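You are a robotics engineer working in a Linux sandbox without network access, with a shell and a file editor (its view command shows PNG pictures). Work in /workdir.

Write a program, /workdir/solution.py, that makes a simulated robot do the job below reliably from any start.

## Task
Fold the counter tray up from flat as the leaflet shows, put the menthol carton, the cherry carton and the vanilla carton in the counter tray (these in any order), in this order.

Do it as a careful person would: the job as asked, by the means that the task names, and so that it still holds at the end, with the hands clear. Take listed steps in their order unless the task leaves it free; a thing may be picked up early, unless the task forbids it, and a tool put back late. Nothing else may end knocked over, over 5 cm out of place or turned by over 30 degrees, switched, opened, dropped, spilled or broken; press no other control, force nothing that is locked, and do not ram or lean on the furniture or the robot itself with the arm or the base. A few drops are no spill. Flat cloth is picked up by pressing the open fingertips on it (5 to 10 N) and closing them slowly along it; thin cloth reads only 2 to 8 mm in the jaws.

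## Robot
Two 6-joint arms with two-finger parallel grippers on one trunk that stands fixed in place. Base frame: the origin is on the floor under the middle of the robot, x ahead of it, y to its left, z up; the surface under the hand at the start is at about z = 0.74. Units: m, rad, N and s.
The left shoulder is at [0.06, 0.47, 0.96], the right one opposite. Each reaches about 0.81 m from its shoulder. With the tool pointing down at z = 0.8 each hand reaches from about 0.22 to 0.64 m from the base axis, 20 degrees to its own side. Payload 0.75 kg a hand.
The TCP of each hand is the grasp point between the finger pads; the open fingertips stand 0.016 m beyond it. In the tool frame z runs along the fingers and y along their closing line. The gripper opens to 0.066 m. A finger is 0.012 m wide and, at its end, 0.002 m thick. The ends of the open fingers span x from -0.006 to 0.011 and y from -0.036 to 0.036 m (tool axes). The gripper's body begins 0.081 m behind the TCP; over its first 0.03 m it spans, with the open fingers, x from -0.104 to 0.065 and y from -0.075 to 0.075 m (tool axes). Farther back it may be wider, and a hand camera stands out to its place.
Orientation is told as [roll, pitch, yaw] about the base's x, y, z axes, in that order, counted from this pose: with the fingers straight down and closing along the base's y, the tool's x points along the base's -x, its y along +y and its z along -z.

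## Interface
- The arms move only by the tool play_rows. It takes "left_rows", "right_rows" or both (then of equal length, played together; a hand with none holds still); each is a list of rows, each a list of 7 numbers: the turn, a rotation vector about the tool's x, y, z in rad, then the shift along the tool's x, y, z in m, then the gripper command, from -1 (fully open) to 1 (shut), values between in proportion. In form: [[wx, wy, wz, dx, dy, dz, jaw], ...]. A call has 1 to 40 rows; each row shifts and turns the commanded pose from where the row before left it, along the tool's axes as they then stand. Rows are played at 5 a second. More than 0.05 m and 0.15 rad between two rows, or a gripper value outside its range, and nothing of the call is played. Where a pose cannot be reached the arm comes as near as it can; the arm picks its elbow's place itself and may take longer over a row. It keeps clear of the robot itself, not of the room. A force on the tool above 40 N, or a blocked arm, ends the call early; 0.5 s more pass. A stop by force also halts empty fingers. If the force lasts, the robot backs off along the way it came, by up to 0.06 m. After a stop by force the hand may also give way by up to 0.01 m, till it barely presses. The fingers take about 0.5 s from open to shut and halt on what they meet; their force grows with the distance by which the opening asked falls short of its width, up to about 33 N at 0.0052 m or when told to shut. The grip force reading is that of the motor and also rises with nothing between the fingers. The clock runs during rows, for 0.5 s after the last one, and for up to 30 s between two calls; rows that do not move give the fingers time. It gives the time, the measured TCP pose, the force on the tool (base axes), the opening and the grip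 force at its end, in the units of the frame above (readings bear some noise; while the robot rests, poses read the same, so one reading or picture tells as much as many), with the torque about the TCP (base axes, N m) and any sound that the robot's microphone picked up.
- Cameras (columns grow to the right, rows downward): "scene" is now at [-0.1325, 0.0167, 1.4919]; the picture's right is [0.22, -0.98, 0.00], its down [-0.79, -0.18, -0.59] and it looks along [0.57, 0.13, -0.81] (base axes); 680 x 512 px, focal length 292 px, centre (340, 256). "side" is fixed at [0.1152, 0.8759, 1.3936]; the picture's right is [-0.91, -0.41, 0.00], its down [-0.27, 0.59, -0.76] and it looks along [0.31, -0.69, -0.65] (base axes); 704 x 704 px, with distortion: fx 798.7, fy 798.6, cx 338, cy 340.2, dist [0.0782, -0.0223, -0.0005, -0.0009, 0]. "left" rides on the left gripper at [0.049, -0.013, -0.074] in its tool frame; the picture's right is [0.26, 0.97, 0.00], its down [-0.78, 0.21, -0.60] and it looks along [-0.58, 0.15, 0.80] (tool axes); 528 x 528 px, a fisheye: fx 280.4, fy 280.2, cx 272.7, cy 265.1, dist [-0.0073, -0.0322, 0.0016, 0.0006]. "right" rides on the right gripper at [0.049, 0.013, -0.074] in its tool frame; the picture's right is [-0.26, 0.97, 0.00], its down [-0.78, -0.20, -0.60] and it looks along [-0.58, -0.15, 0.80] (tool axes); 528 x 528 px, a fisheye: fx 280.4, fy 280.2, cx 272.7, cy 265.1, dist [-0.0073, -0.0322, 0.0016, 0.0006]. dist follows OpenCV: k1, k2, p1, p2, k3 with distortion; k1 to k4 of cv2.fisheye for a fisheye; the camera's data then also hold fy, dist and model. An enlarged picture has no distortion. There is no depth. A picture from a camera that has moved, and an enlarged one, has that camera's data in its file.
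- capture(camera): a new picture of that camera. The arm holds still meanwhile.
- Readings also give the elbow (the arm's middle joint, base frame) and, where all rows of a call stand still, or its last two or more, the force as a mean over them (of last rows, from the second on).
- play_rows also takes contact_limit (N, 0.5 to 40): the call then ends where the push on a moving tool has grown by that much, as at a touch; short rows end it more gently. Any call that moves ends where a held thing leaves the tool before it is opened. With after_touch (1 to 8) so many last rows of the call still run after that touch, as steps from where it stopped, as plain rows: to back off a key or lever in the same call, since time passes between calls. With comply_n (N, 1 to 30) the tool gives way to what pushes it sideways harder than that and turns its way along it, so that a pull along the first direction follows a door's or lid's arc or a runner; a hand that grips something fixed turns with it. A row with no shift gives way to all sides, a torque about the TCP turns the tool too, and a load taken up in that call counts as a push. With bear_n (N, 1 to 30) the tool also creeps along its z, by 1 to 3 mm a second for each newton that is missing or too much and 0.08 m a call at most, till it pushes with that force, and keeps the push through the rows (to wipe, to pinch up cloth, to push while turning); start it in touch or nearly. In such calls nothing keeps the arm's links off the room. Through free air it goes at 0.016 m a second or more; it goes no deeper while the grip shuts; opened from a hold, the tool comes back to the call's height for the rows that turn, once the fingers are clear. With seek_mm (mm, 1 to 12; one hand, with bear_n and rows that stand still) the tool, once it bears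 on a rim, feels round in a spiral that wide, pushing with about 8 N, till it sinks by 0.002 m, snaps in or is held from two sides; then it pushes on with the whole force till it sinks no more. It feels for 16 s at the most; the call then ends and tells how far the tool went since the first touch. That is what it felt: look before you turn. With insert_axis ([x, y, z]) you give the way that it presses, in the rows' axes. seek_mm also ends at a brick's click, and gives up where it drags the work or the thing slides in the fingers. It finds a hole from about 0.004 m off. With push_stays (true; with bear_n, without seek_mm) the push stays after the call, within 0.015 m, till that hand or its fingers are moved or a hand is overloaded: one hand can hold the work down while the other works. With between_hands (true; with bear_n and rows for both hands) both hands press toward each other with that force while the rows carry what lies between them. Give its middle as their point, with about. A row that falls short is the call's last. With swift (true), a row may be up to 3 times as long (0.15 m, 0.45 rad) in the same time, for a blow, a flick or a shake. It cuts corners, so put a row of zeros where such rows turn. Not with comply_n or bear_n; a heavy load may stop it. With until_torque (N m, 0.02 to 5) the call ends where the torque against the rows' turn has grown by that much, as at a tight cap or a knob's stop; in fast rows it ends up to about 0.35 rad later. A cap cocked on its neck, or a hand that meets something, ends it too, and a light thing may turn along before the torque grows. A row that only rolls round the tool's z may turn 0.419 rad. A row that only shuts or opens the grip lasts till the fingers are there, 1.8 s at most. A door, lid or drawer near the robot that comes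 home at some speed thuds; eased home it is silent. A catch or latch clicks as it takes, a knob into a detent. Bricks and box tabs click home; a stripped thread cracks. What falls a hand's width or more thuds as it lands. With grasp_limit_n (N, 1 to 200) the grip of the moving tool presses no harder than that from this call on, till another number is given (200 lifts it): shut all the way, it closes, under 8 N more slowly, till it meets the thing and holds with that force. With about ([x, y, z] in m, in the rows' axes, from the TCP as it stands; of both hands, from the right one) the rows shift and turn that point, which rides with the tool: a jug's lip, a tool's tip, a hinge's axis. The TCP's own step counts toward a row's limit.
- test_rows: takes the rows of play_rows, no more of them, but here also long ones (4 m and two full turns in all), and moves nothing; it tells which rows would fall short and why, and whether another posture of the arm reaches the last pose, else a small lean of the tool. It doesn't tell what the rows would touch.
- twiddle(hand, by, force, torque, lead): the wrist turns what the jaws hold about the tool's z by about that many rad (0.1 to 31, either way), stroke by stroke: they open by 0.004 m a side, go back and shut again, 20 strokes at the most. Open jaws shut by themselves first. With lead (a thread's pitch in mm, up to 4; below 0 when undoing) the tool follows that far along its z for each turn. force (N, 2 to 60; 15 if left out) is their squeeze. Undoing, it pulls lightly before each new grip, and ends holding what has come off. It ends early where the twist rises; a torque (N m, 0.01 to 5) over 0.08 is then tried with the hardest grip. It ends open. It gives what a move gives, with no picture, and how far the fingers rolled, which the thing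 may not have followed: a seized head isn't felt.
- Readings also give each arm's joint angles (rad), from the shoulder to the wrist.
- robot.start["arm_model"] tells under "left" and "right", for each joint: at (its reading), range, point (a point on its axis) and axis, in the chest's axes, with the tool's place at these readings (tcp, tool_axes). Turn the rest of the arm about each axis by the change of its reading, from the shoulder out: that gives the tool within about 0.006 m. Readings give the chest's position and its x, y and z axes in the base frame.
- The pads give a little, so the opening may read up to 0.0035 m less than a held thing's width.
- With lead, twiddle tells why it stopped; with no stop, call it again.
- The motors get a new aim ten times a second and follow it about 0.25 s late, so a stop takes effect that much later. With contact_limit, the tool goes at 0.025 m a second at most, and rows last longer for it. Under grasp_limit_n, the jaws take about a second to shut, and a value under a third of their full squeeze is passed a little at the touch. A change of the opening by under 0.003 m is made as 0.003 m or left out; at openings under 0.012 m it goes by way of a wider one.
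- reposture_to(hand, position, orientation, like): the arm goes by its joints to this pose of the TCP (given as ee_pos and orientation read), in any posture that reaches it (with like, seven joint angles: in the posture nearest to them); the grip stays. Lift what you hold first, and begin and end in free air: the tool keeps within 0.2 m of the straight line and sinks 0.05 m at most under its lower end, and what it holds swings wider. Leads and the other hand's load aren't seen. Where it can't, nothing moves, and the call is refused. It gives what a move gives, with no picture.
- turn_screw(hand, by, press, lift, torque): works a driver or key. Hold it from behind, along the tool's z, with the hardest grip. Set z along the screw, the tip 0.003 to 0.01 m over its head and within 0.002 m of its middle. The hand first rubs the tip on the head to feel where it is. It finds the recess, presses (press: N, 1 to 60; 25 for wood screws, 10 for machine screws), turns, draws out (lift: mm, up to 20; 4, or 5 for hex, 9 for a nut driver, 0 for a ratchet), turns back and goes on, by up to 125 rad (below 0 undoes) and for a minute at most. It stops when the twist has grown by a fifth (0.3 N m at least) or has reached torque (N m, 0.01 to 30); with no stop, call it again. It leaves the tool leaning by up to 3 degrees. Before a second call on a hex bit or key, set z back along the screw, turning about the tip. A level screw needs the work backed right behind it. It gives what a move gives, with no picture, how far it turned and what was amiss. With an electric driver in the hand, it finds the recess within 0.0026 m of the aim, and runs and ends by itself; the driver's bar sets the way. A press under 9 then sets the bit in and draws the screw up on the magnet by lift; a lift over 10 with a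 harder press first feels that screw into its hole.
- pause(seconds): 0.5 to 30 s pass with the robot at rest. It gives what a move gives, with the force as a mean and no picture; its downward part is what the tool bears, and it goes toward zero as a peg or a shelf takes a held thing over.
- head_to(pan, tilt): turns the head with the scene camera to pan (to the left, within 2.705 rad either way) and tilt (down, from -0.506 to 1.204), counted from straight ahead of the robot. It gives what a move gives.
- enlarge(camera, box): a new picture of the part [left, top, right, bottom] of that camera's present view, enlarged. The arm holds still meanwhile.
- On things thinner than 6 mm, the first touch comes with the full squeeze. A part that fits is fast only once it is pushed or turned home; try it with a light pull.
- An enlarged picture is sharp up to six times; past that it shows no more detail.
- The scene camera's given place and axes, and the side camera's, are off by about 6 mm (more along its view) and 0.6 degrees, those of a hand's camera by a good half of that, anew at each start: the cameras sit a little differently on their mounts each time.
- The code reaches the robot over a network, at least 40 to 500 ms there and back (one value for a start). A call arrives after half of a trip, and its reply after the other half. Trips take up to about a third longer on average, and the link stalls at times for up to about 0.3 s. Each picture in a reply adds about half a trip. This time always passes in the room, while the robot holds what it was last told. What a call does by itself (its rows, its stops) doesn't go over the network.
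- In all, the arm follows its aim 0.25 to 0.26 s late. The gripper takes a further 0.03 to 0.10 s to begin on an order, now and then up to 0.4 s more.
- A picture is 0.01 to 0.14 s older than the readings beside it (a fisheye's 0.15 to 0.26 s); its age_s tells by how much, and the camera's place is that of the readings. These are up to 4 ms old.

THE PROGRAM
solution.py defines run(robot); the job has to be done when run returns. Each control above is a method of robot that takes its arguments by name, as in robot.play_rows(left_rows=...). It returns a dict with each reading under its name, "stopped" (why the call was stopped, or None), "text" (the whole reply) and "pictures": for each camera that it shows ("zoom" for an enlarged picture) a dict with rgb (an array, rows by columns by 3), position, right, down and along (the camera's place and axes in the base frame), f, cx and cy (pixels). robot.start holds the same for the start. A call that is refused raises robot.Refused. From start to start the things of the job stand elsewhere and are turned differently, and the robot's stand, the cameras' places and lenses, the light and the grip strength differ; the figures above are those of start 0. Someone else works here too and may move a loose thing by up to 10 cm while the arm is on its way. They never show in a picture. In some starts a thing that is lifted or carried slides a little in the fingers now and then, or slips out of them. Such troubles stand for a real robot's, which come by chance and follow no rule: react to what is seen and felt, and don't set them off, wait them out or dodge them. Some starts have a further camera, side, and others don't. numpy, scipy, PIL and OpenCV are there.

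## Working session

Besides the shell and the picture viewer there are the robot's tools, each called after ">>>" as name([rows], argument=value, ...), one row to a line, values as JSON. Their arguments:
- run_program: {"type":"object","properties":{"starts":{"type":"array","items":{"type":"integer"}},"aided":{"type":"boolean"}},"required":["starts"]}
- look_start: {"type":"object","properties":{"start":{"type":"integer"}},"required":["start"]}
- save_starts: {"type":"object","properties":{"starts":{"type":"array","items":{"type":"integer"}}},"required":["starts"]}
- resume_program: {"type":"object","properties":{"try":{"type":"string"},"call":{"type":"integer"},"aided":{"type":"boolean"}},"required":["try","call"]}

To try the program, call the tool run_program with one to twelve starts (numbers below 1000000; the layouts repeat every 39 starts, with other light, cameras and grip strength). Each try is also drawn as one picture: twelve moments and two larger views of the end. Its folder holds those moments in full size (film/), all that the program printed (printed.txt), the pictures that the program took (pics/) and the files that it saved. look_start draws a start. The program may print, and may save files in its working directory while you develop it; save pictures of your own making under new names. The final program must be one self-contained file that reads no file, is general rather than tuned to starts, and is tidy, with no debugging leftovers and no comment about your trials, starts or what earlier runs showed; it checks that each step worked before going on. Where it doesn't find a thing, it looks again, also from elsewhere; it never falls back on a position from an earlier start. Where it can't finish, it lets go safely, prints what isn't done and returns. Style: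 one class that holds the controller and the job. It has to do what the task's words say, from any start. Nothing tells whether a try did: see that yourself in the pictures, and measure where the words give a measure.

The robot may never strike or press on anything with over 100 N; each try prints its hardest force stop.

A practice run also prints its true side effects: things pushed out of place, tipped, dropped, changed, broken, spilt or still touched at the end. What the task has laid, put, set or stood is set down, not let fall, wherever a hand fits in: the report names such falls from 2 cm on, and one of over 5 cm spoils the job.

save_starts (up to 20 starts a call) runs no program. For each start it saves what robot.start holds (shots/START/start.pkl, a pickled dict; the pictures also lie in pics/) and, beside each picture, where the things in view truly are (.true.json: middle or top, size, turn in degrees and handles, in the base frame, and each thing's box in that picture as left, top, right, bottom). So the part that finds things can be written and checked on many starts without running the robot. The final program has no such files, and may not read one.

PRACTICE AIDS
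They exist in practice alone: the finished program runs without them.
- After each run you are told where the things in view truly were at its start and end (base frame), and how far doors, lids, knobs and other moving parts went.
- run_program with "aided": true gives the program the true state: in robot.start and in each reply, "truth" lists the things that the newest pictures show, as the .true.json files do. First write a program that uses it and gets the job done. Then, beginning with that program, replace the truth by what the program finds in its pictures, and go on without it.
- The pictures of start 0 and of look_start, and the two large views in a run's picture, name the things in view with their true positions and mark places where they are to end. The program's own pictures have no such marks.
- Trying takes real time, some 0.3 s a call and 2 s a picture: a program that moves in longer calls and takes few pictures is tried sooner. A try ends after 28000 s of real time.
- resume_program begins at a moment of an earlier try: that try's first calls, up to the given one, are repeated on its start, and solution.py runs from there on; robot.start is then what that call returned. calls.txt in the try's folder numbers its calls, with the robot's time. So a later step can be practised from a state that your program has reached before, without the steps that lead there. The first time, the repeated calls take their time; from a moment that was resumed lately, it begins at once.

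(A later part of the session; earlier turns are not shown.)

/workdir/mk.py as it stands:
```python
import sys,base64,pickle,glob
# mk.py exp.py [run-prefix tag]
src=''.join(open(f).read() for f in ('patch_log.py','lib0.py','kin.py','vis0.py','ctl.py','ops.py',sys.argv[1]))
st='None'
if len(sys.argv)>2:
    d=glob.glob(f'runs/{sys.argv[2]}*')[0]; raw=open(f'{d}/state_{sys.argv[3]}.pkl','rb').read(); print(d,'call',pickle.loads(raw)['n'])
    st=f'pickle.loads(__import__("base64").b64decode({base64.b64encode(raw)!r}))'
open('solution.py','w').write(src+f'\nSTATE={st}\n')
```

```bash
cd /workdir; wc -l lib0.py kin.py vis0.py ctl.py ops.py patch_log.py mk.py; cat ctl.py
```

```text
   64 lib0.py
   20 kin.py
   60 vis0.py
  197 ctl.py
  286 ops.py
    3 patch_log.py
    8 mk.py
  638 total
from scipy.optimize import least_squares
Z=np.array([0,0,1.]); TABLE=0.74
def grav(h,q):
    def E(q):
        p,R,e,w=fk(h,q); return 9.81*(0.8*e[2]*0.6+0.9*(e[2]+w[2])/2+0.9*(w+0.085*R[:,2]-0.012*R[:,0])[2])
    e0=E(q); return np.array([(E(q+d*1e-6)-e0)/1e-6 for d in np.eye(6)])
def jac(h,q):
    p,R,_,_=fk(h,q); J=[]
    for d in np.eye(6):
        p2,R2,_,_=fk(h,q+d*1e-6); W=R2@R.T; J.append(np.r_[p2-p,W[2,1],W[0,2],W[1,0]]/1e-6)
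    return np.array(J).T
def finger_edges(gap):
    P=[];T=[];N=[]; y=gap/2
    for sg in(-1,1):
        for p0,d,ts,n in (((.008,y+.0021,.01575),(.204,.422,-1),np.linspace(.003,.028,12),(0,1,0)),((.008,y,.01575),(-.0098,0,0),np.linspace(.2,.8,5),(0,-1,0)),((-.0018,y,.01575),(-.352,.096,-1),np.linspace(.004,.05,12),(0,-1,0))):
            for k in ts: P.append((np.array(p0)+k*np.array(d))*[1,sg,1]); T.append(unit(d)*[1,sg,1]); N.append(np.array(n)*[1,sg,1])
    return np.array(P),np.array(T),np.array(N)
def fit_mount(pic,gap,c,Rc):
    P,T,N=finger_edges(gap); L=cv2.GaussianBlur(pic['rgb'].astype('f4').max(2),(0,0),0.7); x=np.zeros(6)
    px=lambda P,x:proj(pic,(P-c-x[:3])@(rv(x[3:])@Rc))
    Pi=np.zeros((6,6)); Pi[:3,:3]=Rc@np.diag(1/np.array([.003,.003,.006])**2)@Rc.T; Pi[3:,3:]=np.eye(3)/.004**2
    for rg in (25,20,12,8,4,3):
        uv=px(P,x); t=px(P+T*1e-4,x)-uv; t/=np.linalg.norm(t,axis=1)[:,None]; n=np.c_[t[:,1],-t[:,0]]; n*=np.sign(((px(P+N*1e-4,x)-uv)*n).sum(1))[:,None]
        s=np.arange(-rg-3,rg+3.1,0.5); a=np.nan_to_num(samp(L,uv[:,None]+s[None,:,None]*n[:,None]))
        g=(a[:,8:-4]-a[:,4:-8])*(a[:,:-12]<75); ss=s[6:-6]; k=np.clip(g.argmax(1),2,len(ss)-3); i=np.arange(len(k))
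        ww=np.stack([g[i,k+d] for d in range(-2,3)],1); ww=np.maximum(ww-0.6*ww.max(1,keepdims=True),0)+1e-9
        tg=uv+(ss[k]+0.5*(ww*np.arange(-2,3)).sum(1)/ww.sum(1))[:,None]*n; ok=g[i,k]>15; sc=max(0.5,rg/8)
        for it in range(3):
            res=lambda x:((px(P,x)-tg)*n).sum(1)/sc
            r=res(x); J=np.column_stack([(res(x+d*1e-6)-r)/1e-6 for d in np.eye(6)]); w=ok/(1+r*r)
            H=J.T@(J*w[:,None])+Pi; x=x-np.linalg.solve(H,J.T@(w*r)+Pi@x)
    return x,H,int((ok&(np.abs(r)<2)).sum())
class Stop(Exception): pass
class Arm:
    def __init__(s,h,start):
        s.h=h; s.off=np.zeros(6); s.mx=np.zeros(6); s.jaw=-1.
        p,R=np.array(start[h+'_ee_pos']),rpy2R(start[h+'_orientation']); c,Rc=cam_of(start['pictures'][h])
        s.mount=(R.T@(c-p),R.T@Rc); s.read(start); s.qc=s.q.copy(); s.qd=s.q.copy()
        s.bias=np.array([[0,0,0,3,2,-2],[0]*6],float).T*1e-3
        s.cov=np.array([np.diag([a,b])**2 for a,b in zip((2,3,3,3,3,4),(1,2,1.5,1,1,1))])*1e-6
    def read(s,r):
        h=s.h; s.rp,s.rR=np.array(r[h+'_ee_pos']),rpy2R(r[h+'_orientation']); s.q=ik(h,s.rp,s.rR); s.gap=r[h+'_finger_gap']; s.F=np.array(r[h+'_force']); s.grip=r[h+'_finger_force']
    def pose(s,q=None): return fk(s.h,(s.q if q is None else q)+s.off)[:2]
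    def want(s): return s.pose(s.qd)
    def cam(s,q=None,off=None,mx=None):
        mx=s.mx if mx is None else mx
        p,R=fk(s.h,(s.q if q is None else q)+(s.off if off is None else off))[:2]
        return p+R@(s.mount[0]+mx[:3]),R@rv(mx[3:])@s.mount[1]
    def band(s,q,tau=0):
        G=grav(s.h,q)+tau
        return (np.array([7,2.8,2.2,9,8,30])*G)*1e-3+s.bias[:,0],(np.array([3,10,3,3,4,3])+np.array([1,1.3,1.1,1,1,0])*np.abs(G))*1e-3+s.bias[:,1]
    def plan(s,path,free):
        q=(s.q if free else s.qd).copy(); qc=s.qc.copy(); rows=[]; s.run=np.zeros(6); s.travel=0
        for p,R,jaw,*ex in path:
            qd=ik(s.h,p,R)
            if qd is None: raise Stop('out of reach %s %s'%(s.h,p))
            qd=qd-s.off; tau=jac(s.h,qd).T@np.r_[ex[0],np.cross(ex[1]-p,ex[0])] if ex else np.zeros(6)
            c,f=s.band(qd,tau); d=qd-q; d=np.where(np.abs(d)>4e-4,d,(tau-getattr(s,'tau',0))*1e-3*(np.abs(tau-getattr(s,'tau',0))>0.4)); s.tau=tau; mv=np.abs(d)>4e-4; s.travel+=np.abs(d).max()
            s.run=np.where(mv,np.where(d*s.run>0,s.run+d,d),s.run)
            q=np.where(mv,qd,q); qn=np.where(mv,qd+c+np.sign(d)*f,np.clip(qc,q+c-f,q+c+f))
            if (qn>QHI).any() or (qn<QLO).any(): print('LIMIT',s.h,qn); qn=np.clip(qn,QLO,QHI)
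            rows.append((qn,jaw)); qc=qn
        s.qd=qd
        return rows
    def learn(s):
        c,f=s.band(s.q); e=s.qc-s.q; s.res=e-c-np.sign(s.run)*f
        for j in range(6):
            s.cov[j,0,0]+=min(s.travel,1)*0.003**2
            if abs(s.run[j])>0.012 and abs(s.res[j])<0.02:
                a=np.array([1,np.sign(s.run[j])]); k=s.cov[j]@a/(a@s.cov[j]@a+0.002**2); s.bias[j]+=k*s.res[j]; s.cov[j]-=np.outer(k,a@s.cov[j])
def lin(a,b,jaw,step=0.03,astep=0.11,n=None):
    w=logR(a[1].T@b[1]); n=n or max(1,int(np.ceil(max(np.linalg.norm(b[0]-a[0])/step,np.linalg.norm(w)/astep))))
    return [(a[0]+(b[0]-a[0])*k/n,a[1]@rv(w*k/n),jaw) for k in range(1,n+1)]
def jaw_of(gap): return float(np.clip(1-2*gap/0.066,-1,1))
def tcp(tip,R,y=0.): return np.asarray(tip)-R@[0.003,y,0.01575]
class Ctl:
    def __init__(s,robot,state=None):
        s.r=robot; s.truth=robot.start.get('truth'); s.last=robot.start
        s.n=0
        if state:
            s.__dict__.update(state); s.arm={}
            for h,d in state['arm'].items(): s.arm[h]=Arm.__new__(Arm); s.arm[h].__dict__.update(d)
            return
        s.pics={c:{**p,'rgb':np.zeros(p['rgb'].shape[:2]+(0,))} for c,p in robot.start['pictures'].items()}
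        s.arm={h:Arm(h,robot.start) for h in SG}; s.views=[]; s.mfit={}
        for h,a in s.arm.items():
            x,H,n=fit_mount(robot.start['pictures'][h],a.gap,*a.mount); a.mx=x; s.mfit[h]=(x,np.linalg.cholesky(H).T); print('mount',h,np.round(x*1e3,1),n)
        for h,a in s.arm.items():
            p=np.array([0.34,-0.25*SG[h],1.02]); a.qc=ik(h,p,R0)
            s.upd(robot.reposture_to(hand=h,position=p.tolist(),orientation=[0,0,0],like=np.insert(a.qc,2,0).tolist())); a.qd=a.q.copy()
    def mark(s,tag): s.save(f'state_{tag}.pkl'); print('MARK',tag,s.n)
    def save(s,name='state.pkl'):
        d={k:v for k,v in s.__dict__.items() if k not in('r','truth','last','arm')}; d['arm']={h:a.__dict__ for h,a in s.arm.items()}; pickle.dump(d,open(name,'wb'))
    def upd(s,r):
        s.n+=1
        if 'left_ee_pos' in r:
            s.last=r
            for a in s.arm.values(): a.read(r)
        s.truth=r.get('truth')
        for l in r['text'].split('\n'):
            if not l.startswith(('t:','left_','right_','chest','head pan','left joints allow','right joints allow','taken','stops so far')) and 'times; it has' not in l: print('   >>',l)
        return r
    def play(s,paths,free=True,**kw):
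        n=max(len(v) for v in paths.values()); P={h:s.arm[h].plan(list(v)+[v[-1]]*(n-len(v)),free) for h,v in paths.items()}
        rows={h:[] for h in P}; prev={h:s.arm[h].qc for h in P}
        for k in range(n):
            A={h:fk(h,prev[h])[:2] for h in P}; B={h:fk(h,P[h][k][0])[:2] for h in P}; m=max(len(lin(A[h],B[h],0,0.049,0.148)) for h in P)
            for h in P:
                p,R=A[h]
                for p2,R2,j in lin(A[h],B[h],P[h][k][1],n=m): rows[h].append([*map(float,logR(R.T@R2)),*map(float,R.T@(p2-p)),float(j)]); p,R=p2,R2
                prev[h]=P[h][k][0]; s.arm[h].jaw=P[h][k][1]
        for h in P: s.arm[h].qc=prev[h]
        for i in range(0,len(rows[h]),40):
            r=s.upd(s.r.play_rows(**{h+'_rows':rr[i:i+40] for h,rr in rows.items()},**kw))
            if r['stopped'] or 'out of reach' in r['text']:
                for h in P: a=s.arm[h]; a.qc=a.q.copy(); a.qd=a.q.copy(); a.tau=0
                s.show('STOPPED'); print(s.angles())
                if 'contact_limit' not in kw: raise Stop('stopped')
                return r
        if free:
            for h in P: s.arm[h].learn()
        return r
    def to(s,h,p=None,R=None,jaw=None,step=0.03,astep=0.11,n=None):
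        a=s.arm[h]; w=a.want(); return lin(w,(w[0] if p is None else np.asarray(p,float),w[1] if R is None else R),a.jaw if jaw is None else jaw,step,astep,n)
    def jto(s,h,p,R,jaw=None):
        a=s.arm[h]; q0=a.qd+a.off; q1=ik(h,p,R); n=int(np.ceil(np.abs(q1-q0).max()/0.09))+1; w=a.want()[0]
        return [(w+(p-w)*k/n,fk(h,q0+(q1-q0)*k/n)[1],a.jaw if jaw is None else jaw) for k in range(1,n+1)]
    def go(s,h,p=None,R=None,jaw=None,step=0.03,astep=0.11,n=None,free=True,**kw): return s.play({h:s.to(h,p,R,jaw,step,astep,n)},free,**kw)
    def cap(s,c): return s.upd(s.r.capture(camera=c))['pictures'][c]
    def zoom(s,c,box): return s.upd(s.r.enlarge(camera=c,box=[int(b) for b in box]))['pictures']['zoom']
    thing=Bot.thing; angles=Bot.angles; zoom_at=Bot.zoom_at
    def show(s,tag,hs=SG):
        o=f'{tag} t={s.last["t"]}'
        for h in hs:
            a=s.arm[h]; p,R=a.pose(); c,C=a.want(); tip=s.loc(p+R@[0.003,0,0.01575])*1e3
            o+=f' | {h[0]} tip={np.round(tip,1)} e={np.round((p-c)*1000,1)} a={np.degrees(np.linalg.norm(logR(R@C.T))):.1f} F={a.F} g={a.gap*1e3:.1f} {a.grip}'
        print(o)
    def W(s,u,v,z): return np.array([s.tray[0],s.tray[1],TABLE])+Rz(s.tray[2])@[u,v,z]
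    def D(s,u,v,z): return Rz(s.tray[2])@[u,v,z]
    def loc(s,p): return Rz(s.tray[2]).T@(p-s.W(0,0,0))
    def view(s,h):
        pic=s.cap(h); a=s.arm[h]; c,Rc=a.cam(); T=Rz(s.tray[2])
        c2,R2,n,med,sd=fit_flat(pic,s.loc(c),T.T@Rc); print('view',h,n,round(med,2),np.round((c2-s.loc(c))*1e3,1))
        if n>90: s.views.append((h,a.q.copy(),c2,R2))
    def solve(s):
        def f(x):
            o=[]; T=Rz(x[26]); C=np.array([x[24],x[25],TABLE])
            for h,q,c,Rc in s.views:
                k=12*(h=='right'); p,R=s.arm[h].cam(q,x[k:k+6],x[k+6:k+12]); o+=[*(T.T@(p-C)-c)/0.001,*logR(T.T@R@Rc.T)/0.004]
            for k,h in zip((0,12),SG): o+=[*x[k:k+6]/np.array([.015,.015,.015,.04,.04,.04]),*s.mfit[h][1]@(x[k+6:k+12]-s.mfit[h][0])]
            return np.r_[o,(x[24:]-s.tray)/0.02]
        r=least_squares(f,np.r_[np.concatenate([np.r_[a.off,a.mx] for a in s.arm.values()]),s.tray]); x=r.x
        for k,a in zip((0,12),s.arm.values()): a.off=x[k:k+6]; a.mx=x[k+6:k+12]; print('off',np.round(np.degrees(a.off),2),np.round(a.mx*1e3,1))
        s.tray=x[24:]; print('tray',s.tray,'res',np.round(r.fun[:6*len(s.views)].reshape(-1,6).std(0),2))
    def calibrate(s):
        t=s.thing('counter tray'); s.tray=np.array([*t['centre'][:2],np.radians(t['yaw'])%np.pi])
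        for u,v,z,yaw,tilt in ((0.15,0,0.13,0,0.1),(0.14,0.03,0.09,0.8,0.3),(0.15,-0.03,0.1,1.6,0.1),(0.15,0.03,0.1,-0.5,0.3)):
            s.play({h:s.jto(h,s.W(-SG[h]*u,v,z),Rx(SG[h]*tilt)@Rz(SG[h]*yaw)@R0) for h in SG}); s.show('cal')
            for h in SG: s.view(h)
            s.solve()
    def touch(s,h,z,n=0,step=0.001):
        """lower until the hand stops following"""
        a=s.arm[h]; p=a.want()[0]; F0=a.F[2]
        for i in range(15):
            s.go(h,p-Z*step*(i+1),free=False); s.show('  touch',[h])
            if a.F[2]-F0>z: return
    def press(s,h,tip,R,F,y=0.,jaw=None):
        a=s.arm[h]; s.go(h,tcp(tip+Z*0.008,R,y),R,jaw,step=0.012)
        s.go(h,tcp(tip-Z*0.003,R,y),R,step=0.004,free=False); s.show('  touch',[h])
        a.qd=a.q.copy(); p,R=a.pose(); pt=p+R@[0.003,y,0.01575]
        s.play({h:[(p,R,a.jaw,-Z*F*k,pt) for k in (0.5,1)]},free=False); s.show('  press',[h])
        return pt
    def tray_now(s):
        t=s.thing('counter tray'); return np.array([*t['centre'][:2],np.radians(t['yaw'])%np.pi])

def run(robot):
    try: job(Ctl(robot,STATE))
    except Stop as e: print('STOP',e)

def look(b,tag,hs=SG,at=(0,0.02,0.03),half=0.2,pic=False):
    b.show(tag,hs)
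    if pic=='side': b.zoom_at('side',b.W(*at),half)
    elif pic: b.cap(pic)
    print('     ',' '.join(w for w in b.angles().split() if not w.endswith(('=0','=-0'))))
def lean(b,du,dv,y):
    return frame(-b.D(np.tan(np.radians(du)),np.tan(np.radians(dv)),1),b.D(*y))
def tipzoom(b,h,y,half=40):
    a=b.arm[h]; pic=b.pics[h]; c,Rc=a.mount; uv=proj(pic,((np.array([[0.003,y,0.01575]])-c-a.mx[:3])@(rv(a.mx[3:])@Rc)))[0]
    return b.zoom(h,[uv[0]-half,uv[1]-half,uv[0]+half,uv[1]+half])
def peek(b,h,P,half=45):
    c,Rc=b.arm[h].cam(); uv=proj(b.pics[h],((np.array([P])-c)@Rc))[0]
    return b.zoom(h,[uv[0]-half,uv[1]-half,uv[0]+half,uv[1]+half])
def resync(b):
    b.play({h:b.to(h,b.arm[h].want()[0]+Z*0.05) for h in SG})
    for h,a in b.arm.items():
        a.qc=a.q.copy(); p,R=fk(h,a.qc)[:2]
        b.upd(b.r.reposture_to(hand=h,position=p.tolist(),orientation=R2rpy(R).tolist(),like=np.insert(a.qc,2,0).tolist())); a.qd=a.q.copy(); a.tau=0
```

```bash
cd /workdir; cat ops.py
```

```text
VC=0.0614; LW=0.0536
def D_(x): return np.radians(x)
def tool(b,out,a,side=0,cam=None):
    """fingers close along out; body leans outward by a deg and toward cam by side deg; D405 toward cam"""
    out=b.D(*out); cam=b.D(*cam); a=D_(a); z=-(out*np.sin(a)+Z*np.cos(a)); y=out*np.cos(a)-Z*np.sin(a)
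    sy=1 if np.cross(y,z)@cam<0 else -1
    z=z*np.cos(D_(side))-cam*np.sin(D_(side))
    return frame(z,sy*y),sy
def jaws(b,h,val,n=1,**kw):
    b.arm[h].jaw=val; return b.upd(b.r.play_rows(**{h+'_rows':[[0,0,0,0,0,0,float(val)]]*n},**kw))
def press(b,h,tip,R,F,y=0.):
    a=b.arm[h]; b.go(h,tcp(tip+Z*0.009,R,y),R,step=0.012); b.go(h,tcp(tip-Z*0.002,R,y),R,step=0.004,free=False)
    a.qd=a.q.copy(); p,R=a.pose(); pt=p+R@[0.003,y,0.01575]; f=F
    for i in range(3):
        b.play({h:[(p,R,a.jaw,-Z*f*k,pt) for k in ((0.5,1) if i==0 else (1,))]},free=False); b.show('  press',[h])
        if a.F[2]>F-2: break
        f+=F-a.F[2]
    return pt,f
def wall(b,sv,h1,h2):
    s1,s2=-SG[h1],-SG[h2]; u1,u2=s1*0.065,s2*0.085; out=(0,sv,0); A=b.arm[h1]; B=b.arm[h2]
    R1,y1=tool(b,out,-2.3,0,(s1,0,0)); a2=16; sd=8; R2,y2=tool(b,out,a2,sd,(s2,0,0)); g=0.04
    def P(v,z,g=g): return (tcp(b.W(u2,sv*v,z),R2,y2*g/2),R2,jaw_of(g))
    tip=b.W(u1,sv*0.053,0.003)
    b.play({h1:b.jto(h1,tcp(tip+Z*0.06,R1,-y1*.033),R1,-1),h2:b.jto(h2,*P(0.124,0.06))})
    b.play({h2:b.to(h2,P(0.124,0.018)[0],step=0.012)})
    pt,f=press(b,h1,tip,R1,24,-y1*.033)
    jaws(b,h1,1,2,grasp_limit_n=9); look(b,'closed')
    g1=A.gap; p,R=A.pose(); A.qd=A.q.copy(); piv=p+R@[0.003,-y1*g1/2,0.01575]
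    b.play({h1:[(tcp(piv,R,-y1*g1/2),R,1,-Z*f,piv) for R in [tool(b,out,x,0,(s1,0,0))[0] for x in np.linspace(-2.3,-17,7)[1:]]]},free=False); look(b,'tilted',pic='side')
    b.mark(f'tilt{sv}'); b.tray=b.tray_now()
    b.play({h2:[P(0.123,0.012),P(0.121,0.008),P(0.115,0.008),P(0.110,0.008)]},free=False,grasp_limit_n=200); look(b,'under')
    jaws(b,h1,jaw_of(min(0.066,g1+0.004)),2,grasp_limit_n=200); look(b,'let go')
    r=0.047; p=8
    for x in (20,35,50):
        b.play({h2:[P(VC+r*np.cos(D_(y)),0.003+r*np.sin(D_(y))) for y in np.linspace(p,x,4)[1:]]},free=False); p=x; look(b,f'lift {x}')
    b.mark(f'lift{sv}')
    def C(a,rho=0.02,g=0,F=0):
        R=tool(b,out,a,sd,(s2,0,0))[0]; t=b.W(u2,sv*(VC+rho*np.sin(D_(a))),0.003+rho*np.cos(D_(a))); return (tcp(t,R),R,jaw_of(g),-Z*F,t)
    p0=B.want()[0]; p1=C(a2)[0]
    b.play({h2:[(p0+(p1-p0)*k,R2,jaw_of(g*(1-0.5*k))) for k in (.25,.5,.75,1)]+[C(a2,g=0.012),C(a2),C(a2)]},free=False); look(b,'fork',pic='side')
    b.play({h1:b.to(h1,A.want()[0]+Z*0.09,step=0.02)+[(b.W(s1*0.2,0,0.14),R1,-1)]}); look(b,'holder off'); b.mark(f'fork{sv}')
    p=a2
    for x in (0,-15,-30,-42):
        b.play({h2:[C(y,F=6) for y in np.linspace(p,x,4)[1:]]},free=False); p=x; look(b,f'over {x}',[h2],pic='side' if x==-42 else 0)
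    b.play({h2:[C(y) for y in np.linspace(p,15,10)[1:]]+[C(15,g=0.025)]*2+[C(15,r_,0.025) for r_ in (.04,.06,.08,.1)]},free=False); look(b,'done',[h2],pic='side')
    b.tray=b.tray_now(); b.mark(f'wall{sv}')
def local(b,h,apply=True):
    a=b.arm[h]
    if not hasattr(a,'off0'): a.off0=a.off.copy()
    pic=b.cap(h); c,Rc=a.cam(off=a.off0); T=Rz(b.tray[2]); dbg=[]
    c2,R2,n,med,sd=fit_flat(pic,b.loc(c),T.T@Rc,dbg=dbg); cv2.imwrite(f'fit{b.n}.png',dbg[0])
    p,R=fk(h,a.q+a.off0)[:2]; W=T@R2@Rc.T; w=logR(W); d=b.W(*c2)+W@(p-c)-p
    print('local',h,n,round(med,2),'d',np.round(d*1e3,1),'w',np.round(np.degrees(w),2),'sd',np.round(sd*1e3,1))
    if not apply or n<40: return
    J=jac(h,a.q+a.off0); S=np.diag([1,1,1,.1,.1,.1]); A=S@J
    a.off=a.off0+np.linalg.solve(A.T@A+1e-5*np.eye(6),A.T@S@np.array([0,0,d[2],w[0],w[1],0]))
    c,Rc=a.cam(); yaw=logR(Rc@R2.T)[2]; b.tray=np.r_[(c-Rz(yaw)@c2)[:2],yaw]
def hold(b,h,pt,Rs,y,f,jaw,**kw):
    return b.play({h:[(tcp(pt,R,y),R,jaw,-Z*f,pt) for R in Rs]},free=False,**kw)
def pinch(b,h,u,sv,vin,th0,steps,first=False,P=22,low=0.055,far=False):
    a=b.arm[h]; out=(0,sv,0); T=lambda th:tool(b,out,-th,0,(SG[h],0,0))[0]; sy=tool(b,out,0,0,(SG[h],0,0))[1]; yi=-sy*0.033
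    tip=lambda z:b.W(u,sv*vin,0.003+z)
    if far: b.play({h:b.jto(h,tcp(tip(0.06),T(th0),yi),T(th0),-1)})
    if first: b.go(h,tcp(tip(0.025),T(th0),yi),T(th0),-1,step=0.012); local(b,h)
    pt,f=press(b,h,tip(0),T(th0),P,yi)
    N0=steps[0][1]; jaws(b,h,1,2,grasp_limit_n=N0); look(b,'closed',[h])
    t0=th0; ok=True
    for th,N in steps:
        yi=-sy*(a.gap/2+0.002); p,R=a.pose(); pt=p+R@[0.003,yi,0.01575] if th==steps[0][0] or low<0.05 else pt
        hold(b,h,pt,[T(x) for x in np.linspace(t0,th,4)[1:]],yi,f,1,**({'grasp_limit_n':N} if N!=N0 else {})); t0=th; N0=N; look(b,f'tilt {th}',[h])
        if a.gap<low: ok=False; break
    if ok: b.zoom_at('side',b.W(u,sv*0.06,0.03),0.15)
    p,R=a.pose(); a.qd=a.q.copy(); j=jaw_of(min(a.gap+0.004,0.066))
    b.play({h:[(p+Z*0.002,R,j),(p+Z*0.004,R,j),(p+Z*0.004,R,-1),(p+Z*0.004,R,-1)]+lin((p+Z*0.004,R),(p+Z*0.05,T(0)),-1,astep=0.08)},grasp_limit_n=200,free=False); look(b,'up',[h])
    return ok
def feas(h,path,m=0.06):
    for p,R,*_ in path:
        q=ik(h,p,R)
        if q is None or (q>QHI-m).any() or (q<QLO+m).any() or q[4]<0.15: return False
    return True
def sidelean(h,fun,opts=(0,5,10,15,20,25,30,35,40)):
    for s in opts:
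        if feas(h,fun(s)): print('side lean',h,s); return s
    raise Stop('no lean '+h)
def holder(b,h,u,v,P,y=(0,1,0),a=0,smin=0):
    inw=(SG[h],0,0); T=lambda s:tool(b,y,a,-s,inw)[0]
    s=sidelean(h,lambda s:[(tcp(b.W(u,v,z),T(s)),T(s)) for z in (0,0.05)],range(smin,41,5)); R=T(s)
    b.play({h:b.jto(h,tcp(b.W(u,v,0.06),R),R,0.98)})
    pt,f=press(b,h,b.W(u,v,0.003),R,P); p,R=b.arm[h].want()
    return lambda F=np.zeros(3):(p,R,0.98,-Z*f+F,pt)
def e2(b,u,v,z): return b.W(u,v,z)
def nearwall(b,hp,hh,u,uh,top=55):
    a=b.arm[hp]; out=(0,1,0); inw=(SG[hp],0,0); g=0.04; sy=tool(b,out,0,0,inw)[1]; T=lambda al,s=0:tool(b,out,al,-s,inw)[0]; LE=0.1764
    dirv=lambda x:b.D(0,np.cos(D_(x)),np.sin(D_(x))); jw=jaw_of(g); U=b.D(0.3*(uh-u)/0.19,0,0)
    b.play({hp:b.jto(hp,tcp(b.W(u,0.121,0.06),T(10),sy*g/2),T(10),jw)})
    b.go(hp,tcp(b.W(u,0.121,0.025),T(10),sy*g/2),step=0.012); local(b,hp)
    H=holder(b,hh,uh,-0.078,21,a=-5,smin=10)
    b.go(hp,tcp(b.W(u,0.120,0.008),T(10),sy*g/2),step=0.012); b.go(hp,tcp(b.W(u,0.120,-0.002),T(10),sy*g/2),step=0.004,free=False); look(b,'beside')
    a.qd=a.q.copy(); p0,R=a.pose(); z0=b.loc(p0+R@[0.003,sy*g/2,0.01575])[2]; C=b.W(u,-VC,z0+0.0003)
    def fold(psi,chi,s,F=0,gap=0.,jaw=1):
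        R=T(90-chi,s); t=b.W(u,-VC,z0+0.0015)+dirv(psi)*2*VC+dirv(chi)*0.017; return (tcp(t,R,sy*gap/2),R,jaw,-Z*F,t)
    S=sidelean(hp,lambda s:[fold(0,133,s),fold(0,75,s),fold(45,50,s)])
    def P(psi,r,N,Tn,al=10,d=0,s=0):
        R=T(al,s); e=C+dirv(psi)*r; t=e+R[:,2]*d; return (tcp(t,R,sy*(g/2+0.096*d)),R,jw,-N*dirv(psi)+Tn*dirv(psi+90)+N*U,e)
    N=9; V=b.D(0,1,0)-U; g0=a.gap
    b.play({hp:[P(0,LE+.003,0,-1),P(0,LE,0,-2),P(0,LE-.001,N/2,-2),P(0,LE-.002,N,-3)],hh:[H(),H(),H(V*N/4),H(V*N/2)]},free=False); look(b,'push')
    while a.gap-g0<0.0015 and N<12:
        N+=1.5; b.play({hp:[P(0,LE-.002,N,-3)],hh:[H(V*N/2)]},free=False); look(b,f'push {N}')
    I=np.interp; p=0
    for x in (0.01,8,16,19,22,25,28,32,12):
        xs=np.linspace(p,x,int(abs(x-p)/2.5)+2)[1:]
        b.play({hp:[P(y,LE-0.002,N,min(2.5,y*.2) if x>p else 0) for y in xs],hh:[H(V*N/2)]},free=False); p=x; look(b,f'lift {x}'); tipzoom(b,hp,sy*g/2,35)
        if b.thing('counter tray')['tilt']<x/3-1: raise Stop('slipped')
    b.play({hp:[P(10,LE,0,0),P(10,LE+.005,0,0),P(10,LE+.007,0,0)],hh:[H(V*N/4),H()]},free=False); look(b,'rest'); b.mark('rest')
    b.play({hp:[P(7,LE+.005,0,0,15,.004),P(7,LE+.004,0,0,20,.01),P(7,LE,0,0,20,.01)]},free=False); look(b,'under',pic='side'); p=7
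    def L(x): n=I(x,[7,10,30,40],[0,4,4,0]); return P(x,LE-0.002*n/4,n,2.5,I(x,[7,15,45],[20,20,40]),I(x,[7,20,45],[.01,.012,.037]),I(x,[0,15,45],[0,0,S]))
    for x in (25,45):
        xs=np.linspace(p,x,int((x-p)/2.5)+2)[1:]
        b.play({hp:[L(y) for y in xs],hh:[H()]},free=False); p=x; look(b,f'lift {x}',pic='side' if x in(45,) else 0)
        if b.thing('counter tray')['tilt']<x/2: raise Stop('slipped')
    b.mark('lifted')
    b.play({hp:[(tcp(fold(45,47,S)[4],T(43,S),sy*(x/2-0.0015)),T(43,S),jaw_of(x)) for x in (0.03,0.02,0.012,0.005)]+[fold(45,47,S)]*3},free=False); look(b,'fork')
    b.play({hp:[fold(x,x+2,S) for x in np.linspace(45,top,5)[1:]]+[fold(x,x+2,S) for x in np.linspace(top,35,5)[1:]]},free=False); look(b,'top',pic='side')
    B=b.arm[hh]; p,R=B.want(); b.play({hh:[(p+Z*0.002,R,0.98)]+lin((p,R),(p+Z*0.04+b.D(0,-0.015,0),R),0.98,0.012)},free=False); b.go(hh,b.W(-SG[hh]*0.2,-0.06,0.2)); look(b,'holder off')
    p=(35,37)
    for x in ((20,55),(0,75),(0,95),(0,115),(0,133)):
        b.play({hp:[fold(*y,S,I(y[1],[50,130],[2,9])) for y in np.linspace(p,x,6)[1:]]},free=False); p=x; look(b,f'fold {x}',[hp],pic='side' if x[1] in(75,133) else 0)
    b.play({hp:[fold(0,y,S,2) for y in np.linspace(133,70,12)[1:]]+[fold(0,70,S,jaw=jaw_of(0.024))]*2},free=False)
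    b.go(hp,a.want()[0]+dirv(70)*0.06,step=0.015); look(b,'done',[hp],pic='side')
def farwall(b,h,u):
    a=b.arm[h]; out=(0,-1,0); inw=(SG[h],0,0); T=lambda th:tool(b,out,-th,0,inw)[0]; sy=tool(b,out,0,0,inw)[1]; yi=-sy*0.033
    tip=lambda z,v=0.053:b.W(u,-v,0.003+z)
    b.play({h:b.jto(h,tcp(tip(0.08),T(0),yi),T(0),-1)})
    pt,f=press(b,h,tip(0),T(0),20,yi)
    jaws(b,h,1,2,grasp_limit_n=11); look(b,'closed',[h])
    t0=0; p,R=a.pose(); pt=p+R@[0.003,-sy*a.gap/2,0.01575]
    for th in (14,28,42):
        hold(b,h,pt,[T(x) for x in np.linspace(t0,th,5)[1:]],-sy*(a.gap/2-0.001),f,1); t0=th; look(b,f'tilt {th}',[h],pic='side' if th==42 else 0)
    hold(b,h,pt,[T(x) for x in np.linspace(t0,15,6)[1:]],-sy*a.gap/2,f,1); look(b,'back',[h])
    hold(b,h,pt,[T(15)]*2+[T(x) for x in (10,5,0)],yi,f*0.6,-1,grasp_limit_n=200); look(b,'open',[h]); b.mark('far1')
    p,R=a.pose(); pt=p+R@[0.003,yi,0.01575]
    for gs in ((.056,.05,.044,.038),(.032,.026,.02),(.014,.008,.003,0)):
        b.play({h:[(tcp(pt+b.D(0,-1,0)*np.interp(g,[0,.056],[.006,0])+Z*np.interp(g,[0,.02],[.004,0]),T(0),-sy*g/2),T(0),jaw_of(g),-Z*f*0.6,pt) for g in gs]},free=False); look(b,'close',[h])
    b.zoom_at('side',b.W(u,0,0.03),0.2)
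    p,R=a.pose(); t=b.loc(p+R@[0.003,0,0.01575]); rho=t[2]-0.003; c=b.W(t[0],t[1],0.003)
    def fold(th,F,jaw=1): t=c+rho*(Z*np.cos(D_(th))+b.D(0,1,0)*np.sin(D_(th))); return (tcp(t,T(th)),T(th),jaw,-Z*F,t)
    t0=0
    for th in (20,39):
        b.play({h:[fold(x,7) for x in np.linspace(t0,th,5)[1:]]},free=False); t0=th; look(b,f'over {th}',[h],pic='side' if th==39 else 0)
    b.play({h:[fold(x,2) for x in np.linspace(t0,-5,9)[1:]]+[fold(-5,0,jaw_of(0.04))]*2},free=False)
    b.go(h,a.want()[0]+Z*0.07,step=0.015); look(b,'done',[h],pic='side')
def park(b,h): b.play({h:b.jto(h,np.array([0.36,-SG[h]*0.27,0.95]),R0)})
def ang(b,n): return b.thing('counter tray '+n)['now']
EAR=np.array([(0,51.6),(31.5,49.6),(56.5,35.9),(56.5,6.9),(52.9,3.2),(0,3)])/1000
def inside(X,gap=0.):
    """depth of tool-frame points inside the shut fingers"""
    d=0.01575-X[...,2]; y=np.abs(X[...,1])-gap/2
    return np.min([d,0.008+0.204*d-X[...,0],X[...,0]+0.0018+0.352*d,0.0021+0.422*d-y],0)
def earpts(b,su,sv,phi,eps):
    w=np.array([0,sv*np.cos(phi),np.sin(phi)]); n=np.array([0,-sv*np.sin(phi),np.cos(phi)]); U=np.array([su,0,0.])
    e=U*np.cos(eps)+n*np.sin(eps); m=n*np.cos(eps)-U*np.sin(eps); O=np.array([su*0.11245,sv*VC,0.0015])-m*0.0015
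    return (lambda s,h:b.W(0,0,0)+(O+np.multiply.outer(s,e)+np.multiply.outer(h,w))@Rz(b.tray[2]).T),b.D(*m)
def ear(b,h,su,sv,phi,R,top=128):
    S,Hh=np.meshgrid(np.linspace(0,0.0565,30),np.linspace(0,1,25)); Hh=0.003+Hh*(np.interp(S,EAR[:3,0],EAR[:3,1])-0.003)
    def P(eps,back=0):
        f,m=earpts(b,su,sv,D_(phi),D_(eps)); X=f(S.ravel(),Hh.ravel()); c=f(0.04,0.03); m=unit(m*[1,1,0])
        for t in np.arange(0,0.04,0.0005):
            if inside((X-tcp(c-m*t,R))@R).max()<0: break
        return (tcp(c-m*(t+back),R),R,0.98)
    p=P(0,0.012)[0]
    b.play({h:b.jto(h,p+Z*0.05,R,0.98)}); b.go(h,p,step=0.015)
    x0=0
    for x in (45,90,top):
        b.play({h:[P(y) for y in np.linspace(x0,x,6)]},free=False); x0=x; look(b,f'ear {x}',[h],pic='side' if x==top else 0)
    b.play({h:[P(y) for y in np.linspace(top,60,6)[1:]]+[P(60,0.004)]+[(P(60,0.004)[0]+Z*z,R,0.98) for z in (.015,.035,.05)]},free=False); look(b,'ear done',[h])
def holdfloor(b,h,u,lean=20,P=20):
    R=tool(b,(-SG[h],0,0),lean,0,(0,-1,0))[0]
    b.play({h:b.jto(h,tcp(b.W(u,0,0.09),R),R,0.98)})
    pt,f=press(b,h,b.W(u,0,0.003),R,P); p,R=b.arm[h].want()
    return lambda F=np.zeros(3):(p,R,0.98,-Z*f+F,pt)
def flaplift(b,h,su,H,hh):
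    a=b.arm[h]; out=(su,0,0); cam=(0,-1,0); g=0.04; sy=tool(b,out,0,0,cam)[1]; T=lambda al:tool(b,out,al,0,cam)[0]; jw=jaw_of(g); LE=0.1101
    dirv=lambda x:b.D(su*np.cos(D_(x)),0,np.sin(D_(x)))
    b.play({h:b.jto(h,tcp(b.W(su*0.232,0,0.09),T(10),sy*g/2),T(10),jw)})
    b.go(h,tcp(b.W(su*0.232,0,0.01),T(10),sy*g/2),step=0.012); b.go(h,tcp(b.W(su*0.231,0,-0.002),T(10),sy*g/2),step=0.004,free=False); look(b,'beside',[h])
    a.qd=a.q.copy(); p0,R=a.pose(); z0=b.loc(p0+R@[0.003,sy*g/2,0.01575])[2]; C=b.W(su*0.1159,0,z0+0.0003)
    def P(psi,r,N,Tn,al=10,d=0):
        R=T(al); e=C+dirv(psi)*r; t=e+R[:,2]*d; return (tcp(t,R,sy*(g/2+0.096*d)),R,jw,-N*dirv(psi)+Tn*dirv(psi+90),e)
    N=6; V=dirv(0); g0=a.gap
    b.play({h:[P(0,LE+.003,0,-1),P(0,LE,0,-2),P(0,LE-.001,N/2,-2),P(0,LE-.002,N,-3)],hh:[H(),H(),H(V*N/4),H(V*N/2)]},free=False); look(b,'push',[h]); p=0
    for x in (15,32,14):
        b.play({h:[P(y,LE-0.002,N,min(1.5,y*.2)) for y in np.linspace(p,x,7)[1:]],hh:[H(V*N/2)]},free=False); p=x; look(b,f'lift {x}',[h])
    b.play({h:[P(12,LE,0,0),P(12,LE+.005,0,0),P(12,LE+.007,0,0)],hh:[H(V*N/4),H()]},free=False); look(b,'rest',[h])
    b.play({h:[P(8,LE+.006,0,0,15,.004),P(8,LE+.005,0,0,22,.01),P(8,LE,0,0,22,.01)]},free=False); look(b,'under',[h]); p=8
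    I=np.interp
    for x in (35,60,85,100):
        b.play({h:[P(y,LE-0.002,I(y,[8,12,35,50],[0,3,3,0]),1.5,I(y,[8,50,85],[22,22,5]),I(y,[8,50],[.01,.02])) for y in np.linspace(p,x,7)[1:]]},free=False); p=x; look(b,f'lift {x}',[h],pic='side' if x in(60,100) else 0)
    b.play({h:[P(y,LE+0.001,0,0,I(y,[8,50,85],[22,22,5]),0.02) for y in np.linspace(p,45,7)[1:]]},free=False); b.go(h,a.want()[0]+dirv(60)*0.05); look(b,'let go',[h],pic='side')
def off(b,h,z=0.09):
    a=b.arm[h]; p,R=a.want(); b.play({h:[(p+Z*0.002,R,a.jaw)]+lin((p,R),(p+Z*z,R),a.jaw,0.015)},free=False)
def span(b,P1,P2,cam,F=0,w=0.002):
    """tips on P1 and P2"""
    y=unit(P1-P2); x=unit(np.cross(y,Z)); z=np.cross(x,y); z=z*-np.sign(z[2]); R=frame(z,y)
    if R[:,0]@cam>0: R=frame(z,-y)
    c=(P1+P2)/2; return (tcp(c,R),R,jaw_of(np.linalg.norm(P1-P2)-2*w),-Z*F,c)
def holdears(b,h,su,phi=60,eps=64,F=12,du=0):
    s,hh=0.05,0.0395; q=s*np.sin(D_(eps)); u=su*(0.11245+s*np.cos(D_(eps)))+du; cam=b.D(su,0,0)
    C=lambda sv,ph:b.W(u,sv*(VC+hh*np.cos(D_(ph))-q*np.sin(D_(ph))),0.003+hh*np.sin(D_(ph))+q*np.cos(D_(ph)))
    def one(ph,tilt,dz=0,F=0): P1=C(1,ph)+Z*dz; return span(b,P1,P1+0.07*b.D(0,-np.cos(D_(tilt)),np.sin(D_(tilt))),cam,F)
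    w=one(phi,12,0.03); b.play({h:b.jto(h,*w[:3])}); b.play({h:[one(phi,12,z) for z in (.02,.012,.006)]}); b.cap(h)
    b.play({h:[one(phi,12,0.002)]+[one(x,t,0,2) for x,t in zip(np.linspace(phi,80,6),np.linspace(12,15,6))]},free=False); look(b,'one',[h],pic='side'); b.cap(h)
    b.play({h:[one(80,11,0,3)]+[span(b,C(1,x),C(-1,y),cam,f) for x,y,f in zip(np.linspace(80,92,8),np.linspace(phi,92,8),np.linspace(3,F,8))]},free=False); look(b,'two',[h],pic='side'); b.cap(h)
def roll(b,h,su):
    a=b.arm[h]; out=(su,0,0); cam=(0,-1,0); sy=tool(b,out,0,0,cam)[1]; T=lambda al:tool(b,out,al,0,cam)[0]; I=np.interp
    dirv=lambda x:b.D(su*np.cos(D_(x)),0,np.sin(D_(x)))
    def chain(be,bend,r): return b.W(su*0.1159,0,0.0015)+dirv(be)*0.053+dirv(be+bend/2)*0.0067+dirv(be+bend)*r+dirv(be+bend-90)*0.0015
    def P(t,al,g,F=np.zeros(3)): R=T(al); return (tcp(t,R,-sy*(g/2+0.001)),R,jaw_of(g),F,t)
    g=0.05; w=P(chain(30,0,0.035)+dirv(0)*0.01,35,g)
    b.play({h:b.jto(h,w[0]+Z*0.05+dirv(0)*0.02,*w[1:3])}); b.play({h:b.to(h,w[0],step=0.015)})
    b.play({h:[P(chain(x,0,0.035),35,g) for x in np.linspace(30,90,8)]},free=False); look(b,'up',[h],pic='side'); p=0
    for x in (30,60,90,115):
        b.play({h:[P(chain(90,y,0.035),I(y,[0,90,115],[35,30,15]),g,3*dirv(180+y)) for y in np.linspace(p,x,5)[1:]]},free=False); p=x; look(b,f'roll {x}',[h],pic='side' if x in (60,115) else 0)
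    b.mark('rolled')
    for x in (140,160,180):
        b.play({h:[P(chain(90,y,0.035),I(y,[115,150],[15,0]),max(0.007,su*(0.1175*su-b.loc(chain(90,y,0.035))[0])+I(y,[115,140,180],[.008,.002,0])),3*dirv(180+y)*(y<150)) for y in np.linspace(p,x,5)[1:]]},free=False); p=x; look(b,f'roll {x}',[h],pic='side' if x in (160,) else 0)
    jaws(b,h,1,3); look(b,'pinch',[h],pic='side'); b.mark('pinched')
    jaws(b,h,jaw_of(0.03),3); look(b,'open',[h]); off(b,h)
def crease(b,h,hh,sv,n=3,top=150):
    s=-SG[h]; a=b.arm[h]; u=s*0.02
    Rh=tool(b,(0,-sv,0),5,25,(-s,0,0))[0]; R=tool(b,(0,1,0),0,25,(s,0,0))[0]
    def P(ph,r=0.042,F=0):
        d=b.D(0,sv*np.cos(D_(ph)),np.sin(D_(ph))); n=b.D(0,-sv*np.sin(D_(ph)),np.cos(D_(ph))); t=b.W(u,sv*VC,0.0015)+d*r-n*0.003
        return (tcp(t,R),R,0.98,n*F,t)
    w=P(45,0.048)
    b.play({h:b.jto(h,w[0]+Z*0.05+b.D(s*0.04,0,0),R,0.98)})
    b.play({hh:b.jto(hh,tcp(b.W(-s*0.03,-sv*0.03,0.09),Rh),Rh,0.98)})
    pt,f=press(b,hh,b.W(-s*0.03,-sv*0.03,0.003),Rh,22)
    b.go(h,w[0],step=0.015); p=45
    for top in (top,60)*n:
        b.play({h:[P(x,0.042,np.interp(x,[65,125],[0,7])*(top>p)) for x in np.linspace(p,top,int(abs(top-p)/10)+2)[1:]]},free=False); p=top; look(b,f'to {top}',[h])
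    b.go(h,a.want()[0]+Z*0.06+b.D(s*0.04,0,0),step=0.015); off(b,hh)
def need(ok,why):
    if not ok: raise Stop(why)
def holdwall(b,h,u,sv=1,lean=20,al0=0):
    s=-SG[h]; a=b.arm[h]; T=lambda al:tool(b,(0,sv,0),al,-lean,(-s,0,0))[0]; j=jaw_of(0.045)
    def H(F=0,tilt=0,al=0,jaw=1,P=np.zeros(3)):
        Q=rv(b.D(sv*D_(tilt),0,0)); t=b.W(u,-sv*VC,0)+Q@b.D(0,sv*(2*VC+0.0185*np.sin(D_(al))),0.0015+0.0185*np.cos(D_(al))); R=T(al-tilt); return (tcp(t,R),R,jaw,-Z*F+P,t)
    b.play({h:b.jto(h,tcp(b.W(u,sv*0.072,0.09),T(al0)),T(al0),j)}); b.go(h,H(0,0,al0)[0]+Z*0.002,step=0.015)
    b.play({h:[H(0,0,al0,jaw_of(g)) for g in (.035,.025,.015,.005,0,0,0)]},free=False); look(b,'wall held',[h])
    return H
def flapup(b,h,su,H,hh):
    a=b.arm[h]; out=(su,0,0); cam=(0,-1,0); g=0.04; sy=tool(b,out,0,0,cam)[1]; T=lambda al:tool(b,out,al,0,cam)[0]; jw=jaw_of(g); I=np.interp
    def P(t,al,F=np.zeros(3)): return (tcp(t,T(al),sy*g/2),T(al),jw,F,t)
    b.play({hh:[H(0,x) for x in (0,4,8,12,15)]},free=False); look(b,'tilted',[hh],pic='side')
    b.play({h:b.jto(h,*P(b.W(su*0.245,0.015,0.07),38)[:3])}); b.go(h,P(b.W(su*0.24,0.015,0.006),38)[0],step=0.015); b.go(h,P(b.W(su*0.216,0.015,0.006),38)[0],step=0.01); look(b,'under',[h],pic='side')
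    dirv=lambda x:b.D(su*np.cos(D_(x)),0,np.sin(D_(x)))
    def A(x): return P(b.W(su*0.1175,I(x,[10,50],[.015,0]),0)+dirv(x)*I(x,[3,12,40,70],[.098,.095,.088,.08]),I(x,[3,45,90],[38,38,8]),1.5*dirv(x+90))
    b.play({h:[A(x) for x in (4,5,6,7,8,8)],hh:[H(f,x,al) for f,x,al in ((0,12,4),(0,8,8),(0,4,12),(2,0,16),(8,0,18),(13,0,18))]},free=False); look(b,'down',pic='side'); p=8
    for x in (35,65,92):
        b.play({h:[A(y) for y in np.linspace(p,x,6)[1:]]},free=False); p=x; look(b,f'lift {x}',[h],pic='side' if x>60 else 0); need(ang(b,('right' if su>0 else 'left')+' outer wall')>x/3,'flap slipped')
    b.play({h:[A(y) for y in np.linspace(p,30,8)[1:]]},free=False); b.go(h,a.want()[0]+dirv(45)*0.05); look(b,'let go',[h],pic='side')
def crease2(b,h,hh,sv,n=2,top=146,F=22,r=0.048):
    s=-SG[h]; a=b.arm[h]; u=s*0.02
    Rh=tool(b,(0,-sv,0),0,25,(-s,0,0))[0]; R=tool(b,(0,1,0),0,25,(s,0,0))[0]
    def P(ph,r=r,F=0):
        d=b.D(0,sv*np.cos(D_(ph)),np.sin(D_(ph))); n=b.D(0,-sv*np.sin(D_(ph)),np.cos(D_(ph))); t=b.W(u,sv*VC,0.0015)+d*r-n*0.003
        return (tcp(t,R),R,0.98,n*min(F,7)-Z*max(F-7,0),t)
    w=P(50,0.048)
    b.play({h:b.jto(h,w[0]+Z*0.05+b.D(s*0.04,0,0),R,0.98)})
    b.play({hh:b.jto(hh,tcp(b.W(-s*0.03,-sv*0.02,0.09),Rh),Rh,0.98)})
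    pt,f=press(b,hh,b.W(-s*0.03,-sv*0.02,0.003),Rh,22)
    b.go(h,w[0],step=0.015)
    for k in range(n):
        b.play({h:[P(x,r-0.003*(x<135),np.interp(x,[65,125,135,top],[0,7,7,F])) for x in np.r_[np.linspace(60,130,8),np.linspace(134,top,4)]]},free=False); look(b,f'to {top}',[h],pic='side' if k==0 else 0)
        if k==n-1: b.upd(b.r.pause(seconds=5)); look(b,'wait',[h])
        b.play({h:[P(x,r-0.003) for x in (top,135,125,110,100,94,88,82,76,65)]},free=False); look(b,'back',[h]); F+=3
    b.go(h,a.want()[0]+Z*0.06+b.D(s*0.04,0,0),step=0.015); off(b,hh); look(b,'off',[])
def earpinch(b,h,su,sv,n=3):
    a=b.arm[h]; R,sy=tool(b,(0,sv,0),4,12,(su,0,0)); g=0.056
    def P(u,v,g,z=0.025): return (tcp(b.W(su*u,sv*v,z),R,-sy*g/2),R,jaw_of(g))
    w=P(0.15,0.03,g); b.play({h:b.jto(h,w[0]+Z*0.06,R,w[2])}); b.go(h,w[0],step=0.015)
    for k in range(n):
        b.play({h:[P(u,0.03,g) for u in (0.135,0.125,0.115,0.105,0.097,0.092)]},free=False); look(b,'pushed',[h])
        b.play({h:[P(0.092,v,x) for v,x in ((.032,.045),(.034,.034),(.037,.028),(.04,.024),(.043,0),(.044,0),(.044,0))]},free=False); look(b,'pinched',[h],pic='side' if k==0 else 0)
        b.play({h:[P(0.092,v,x) for v,x in ((.04,.026),(.035,.035),(.03,.05))]+[P(u,0.03,g) for u in (0.1,0.108,0.116,0.124,0.132,0.14)]},free=False); look(b,'back',[h])
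    off(b,h,0.06)
```

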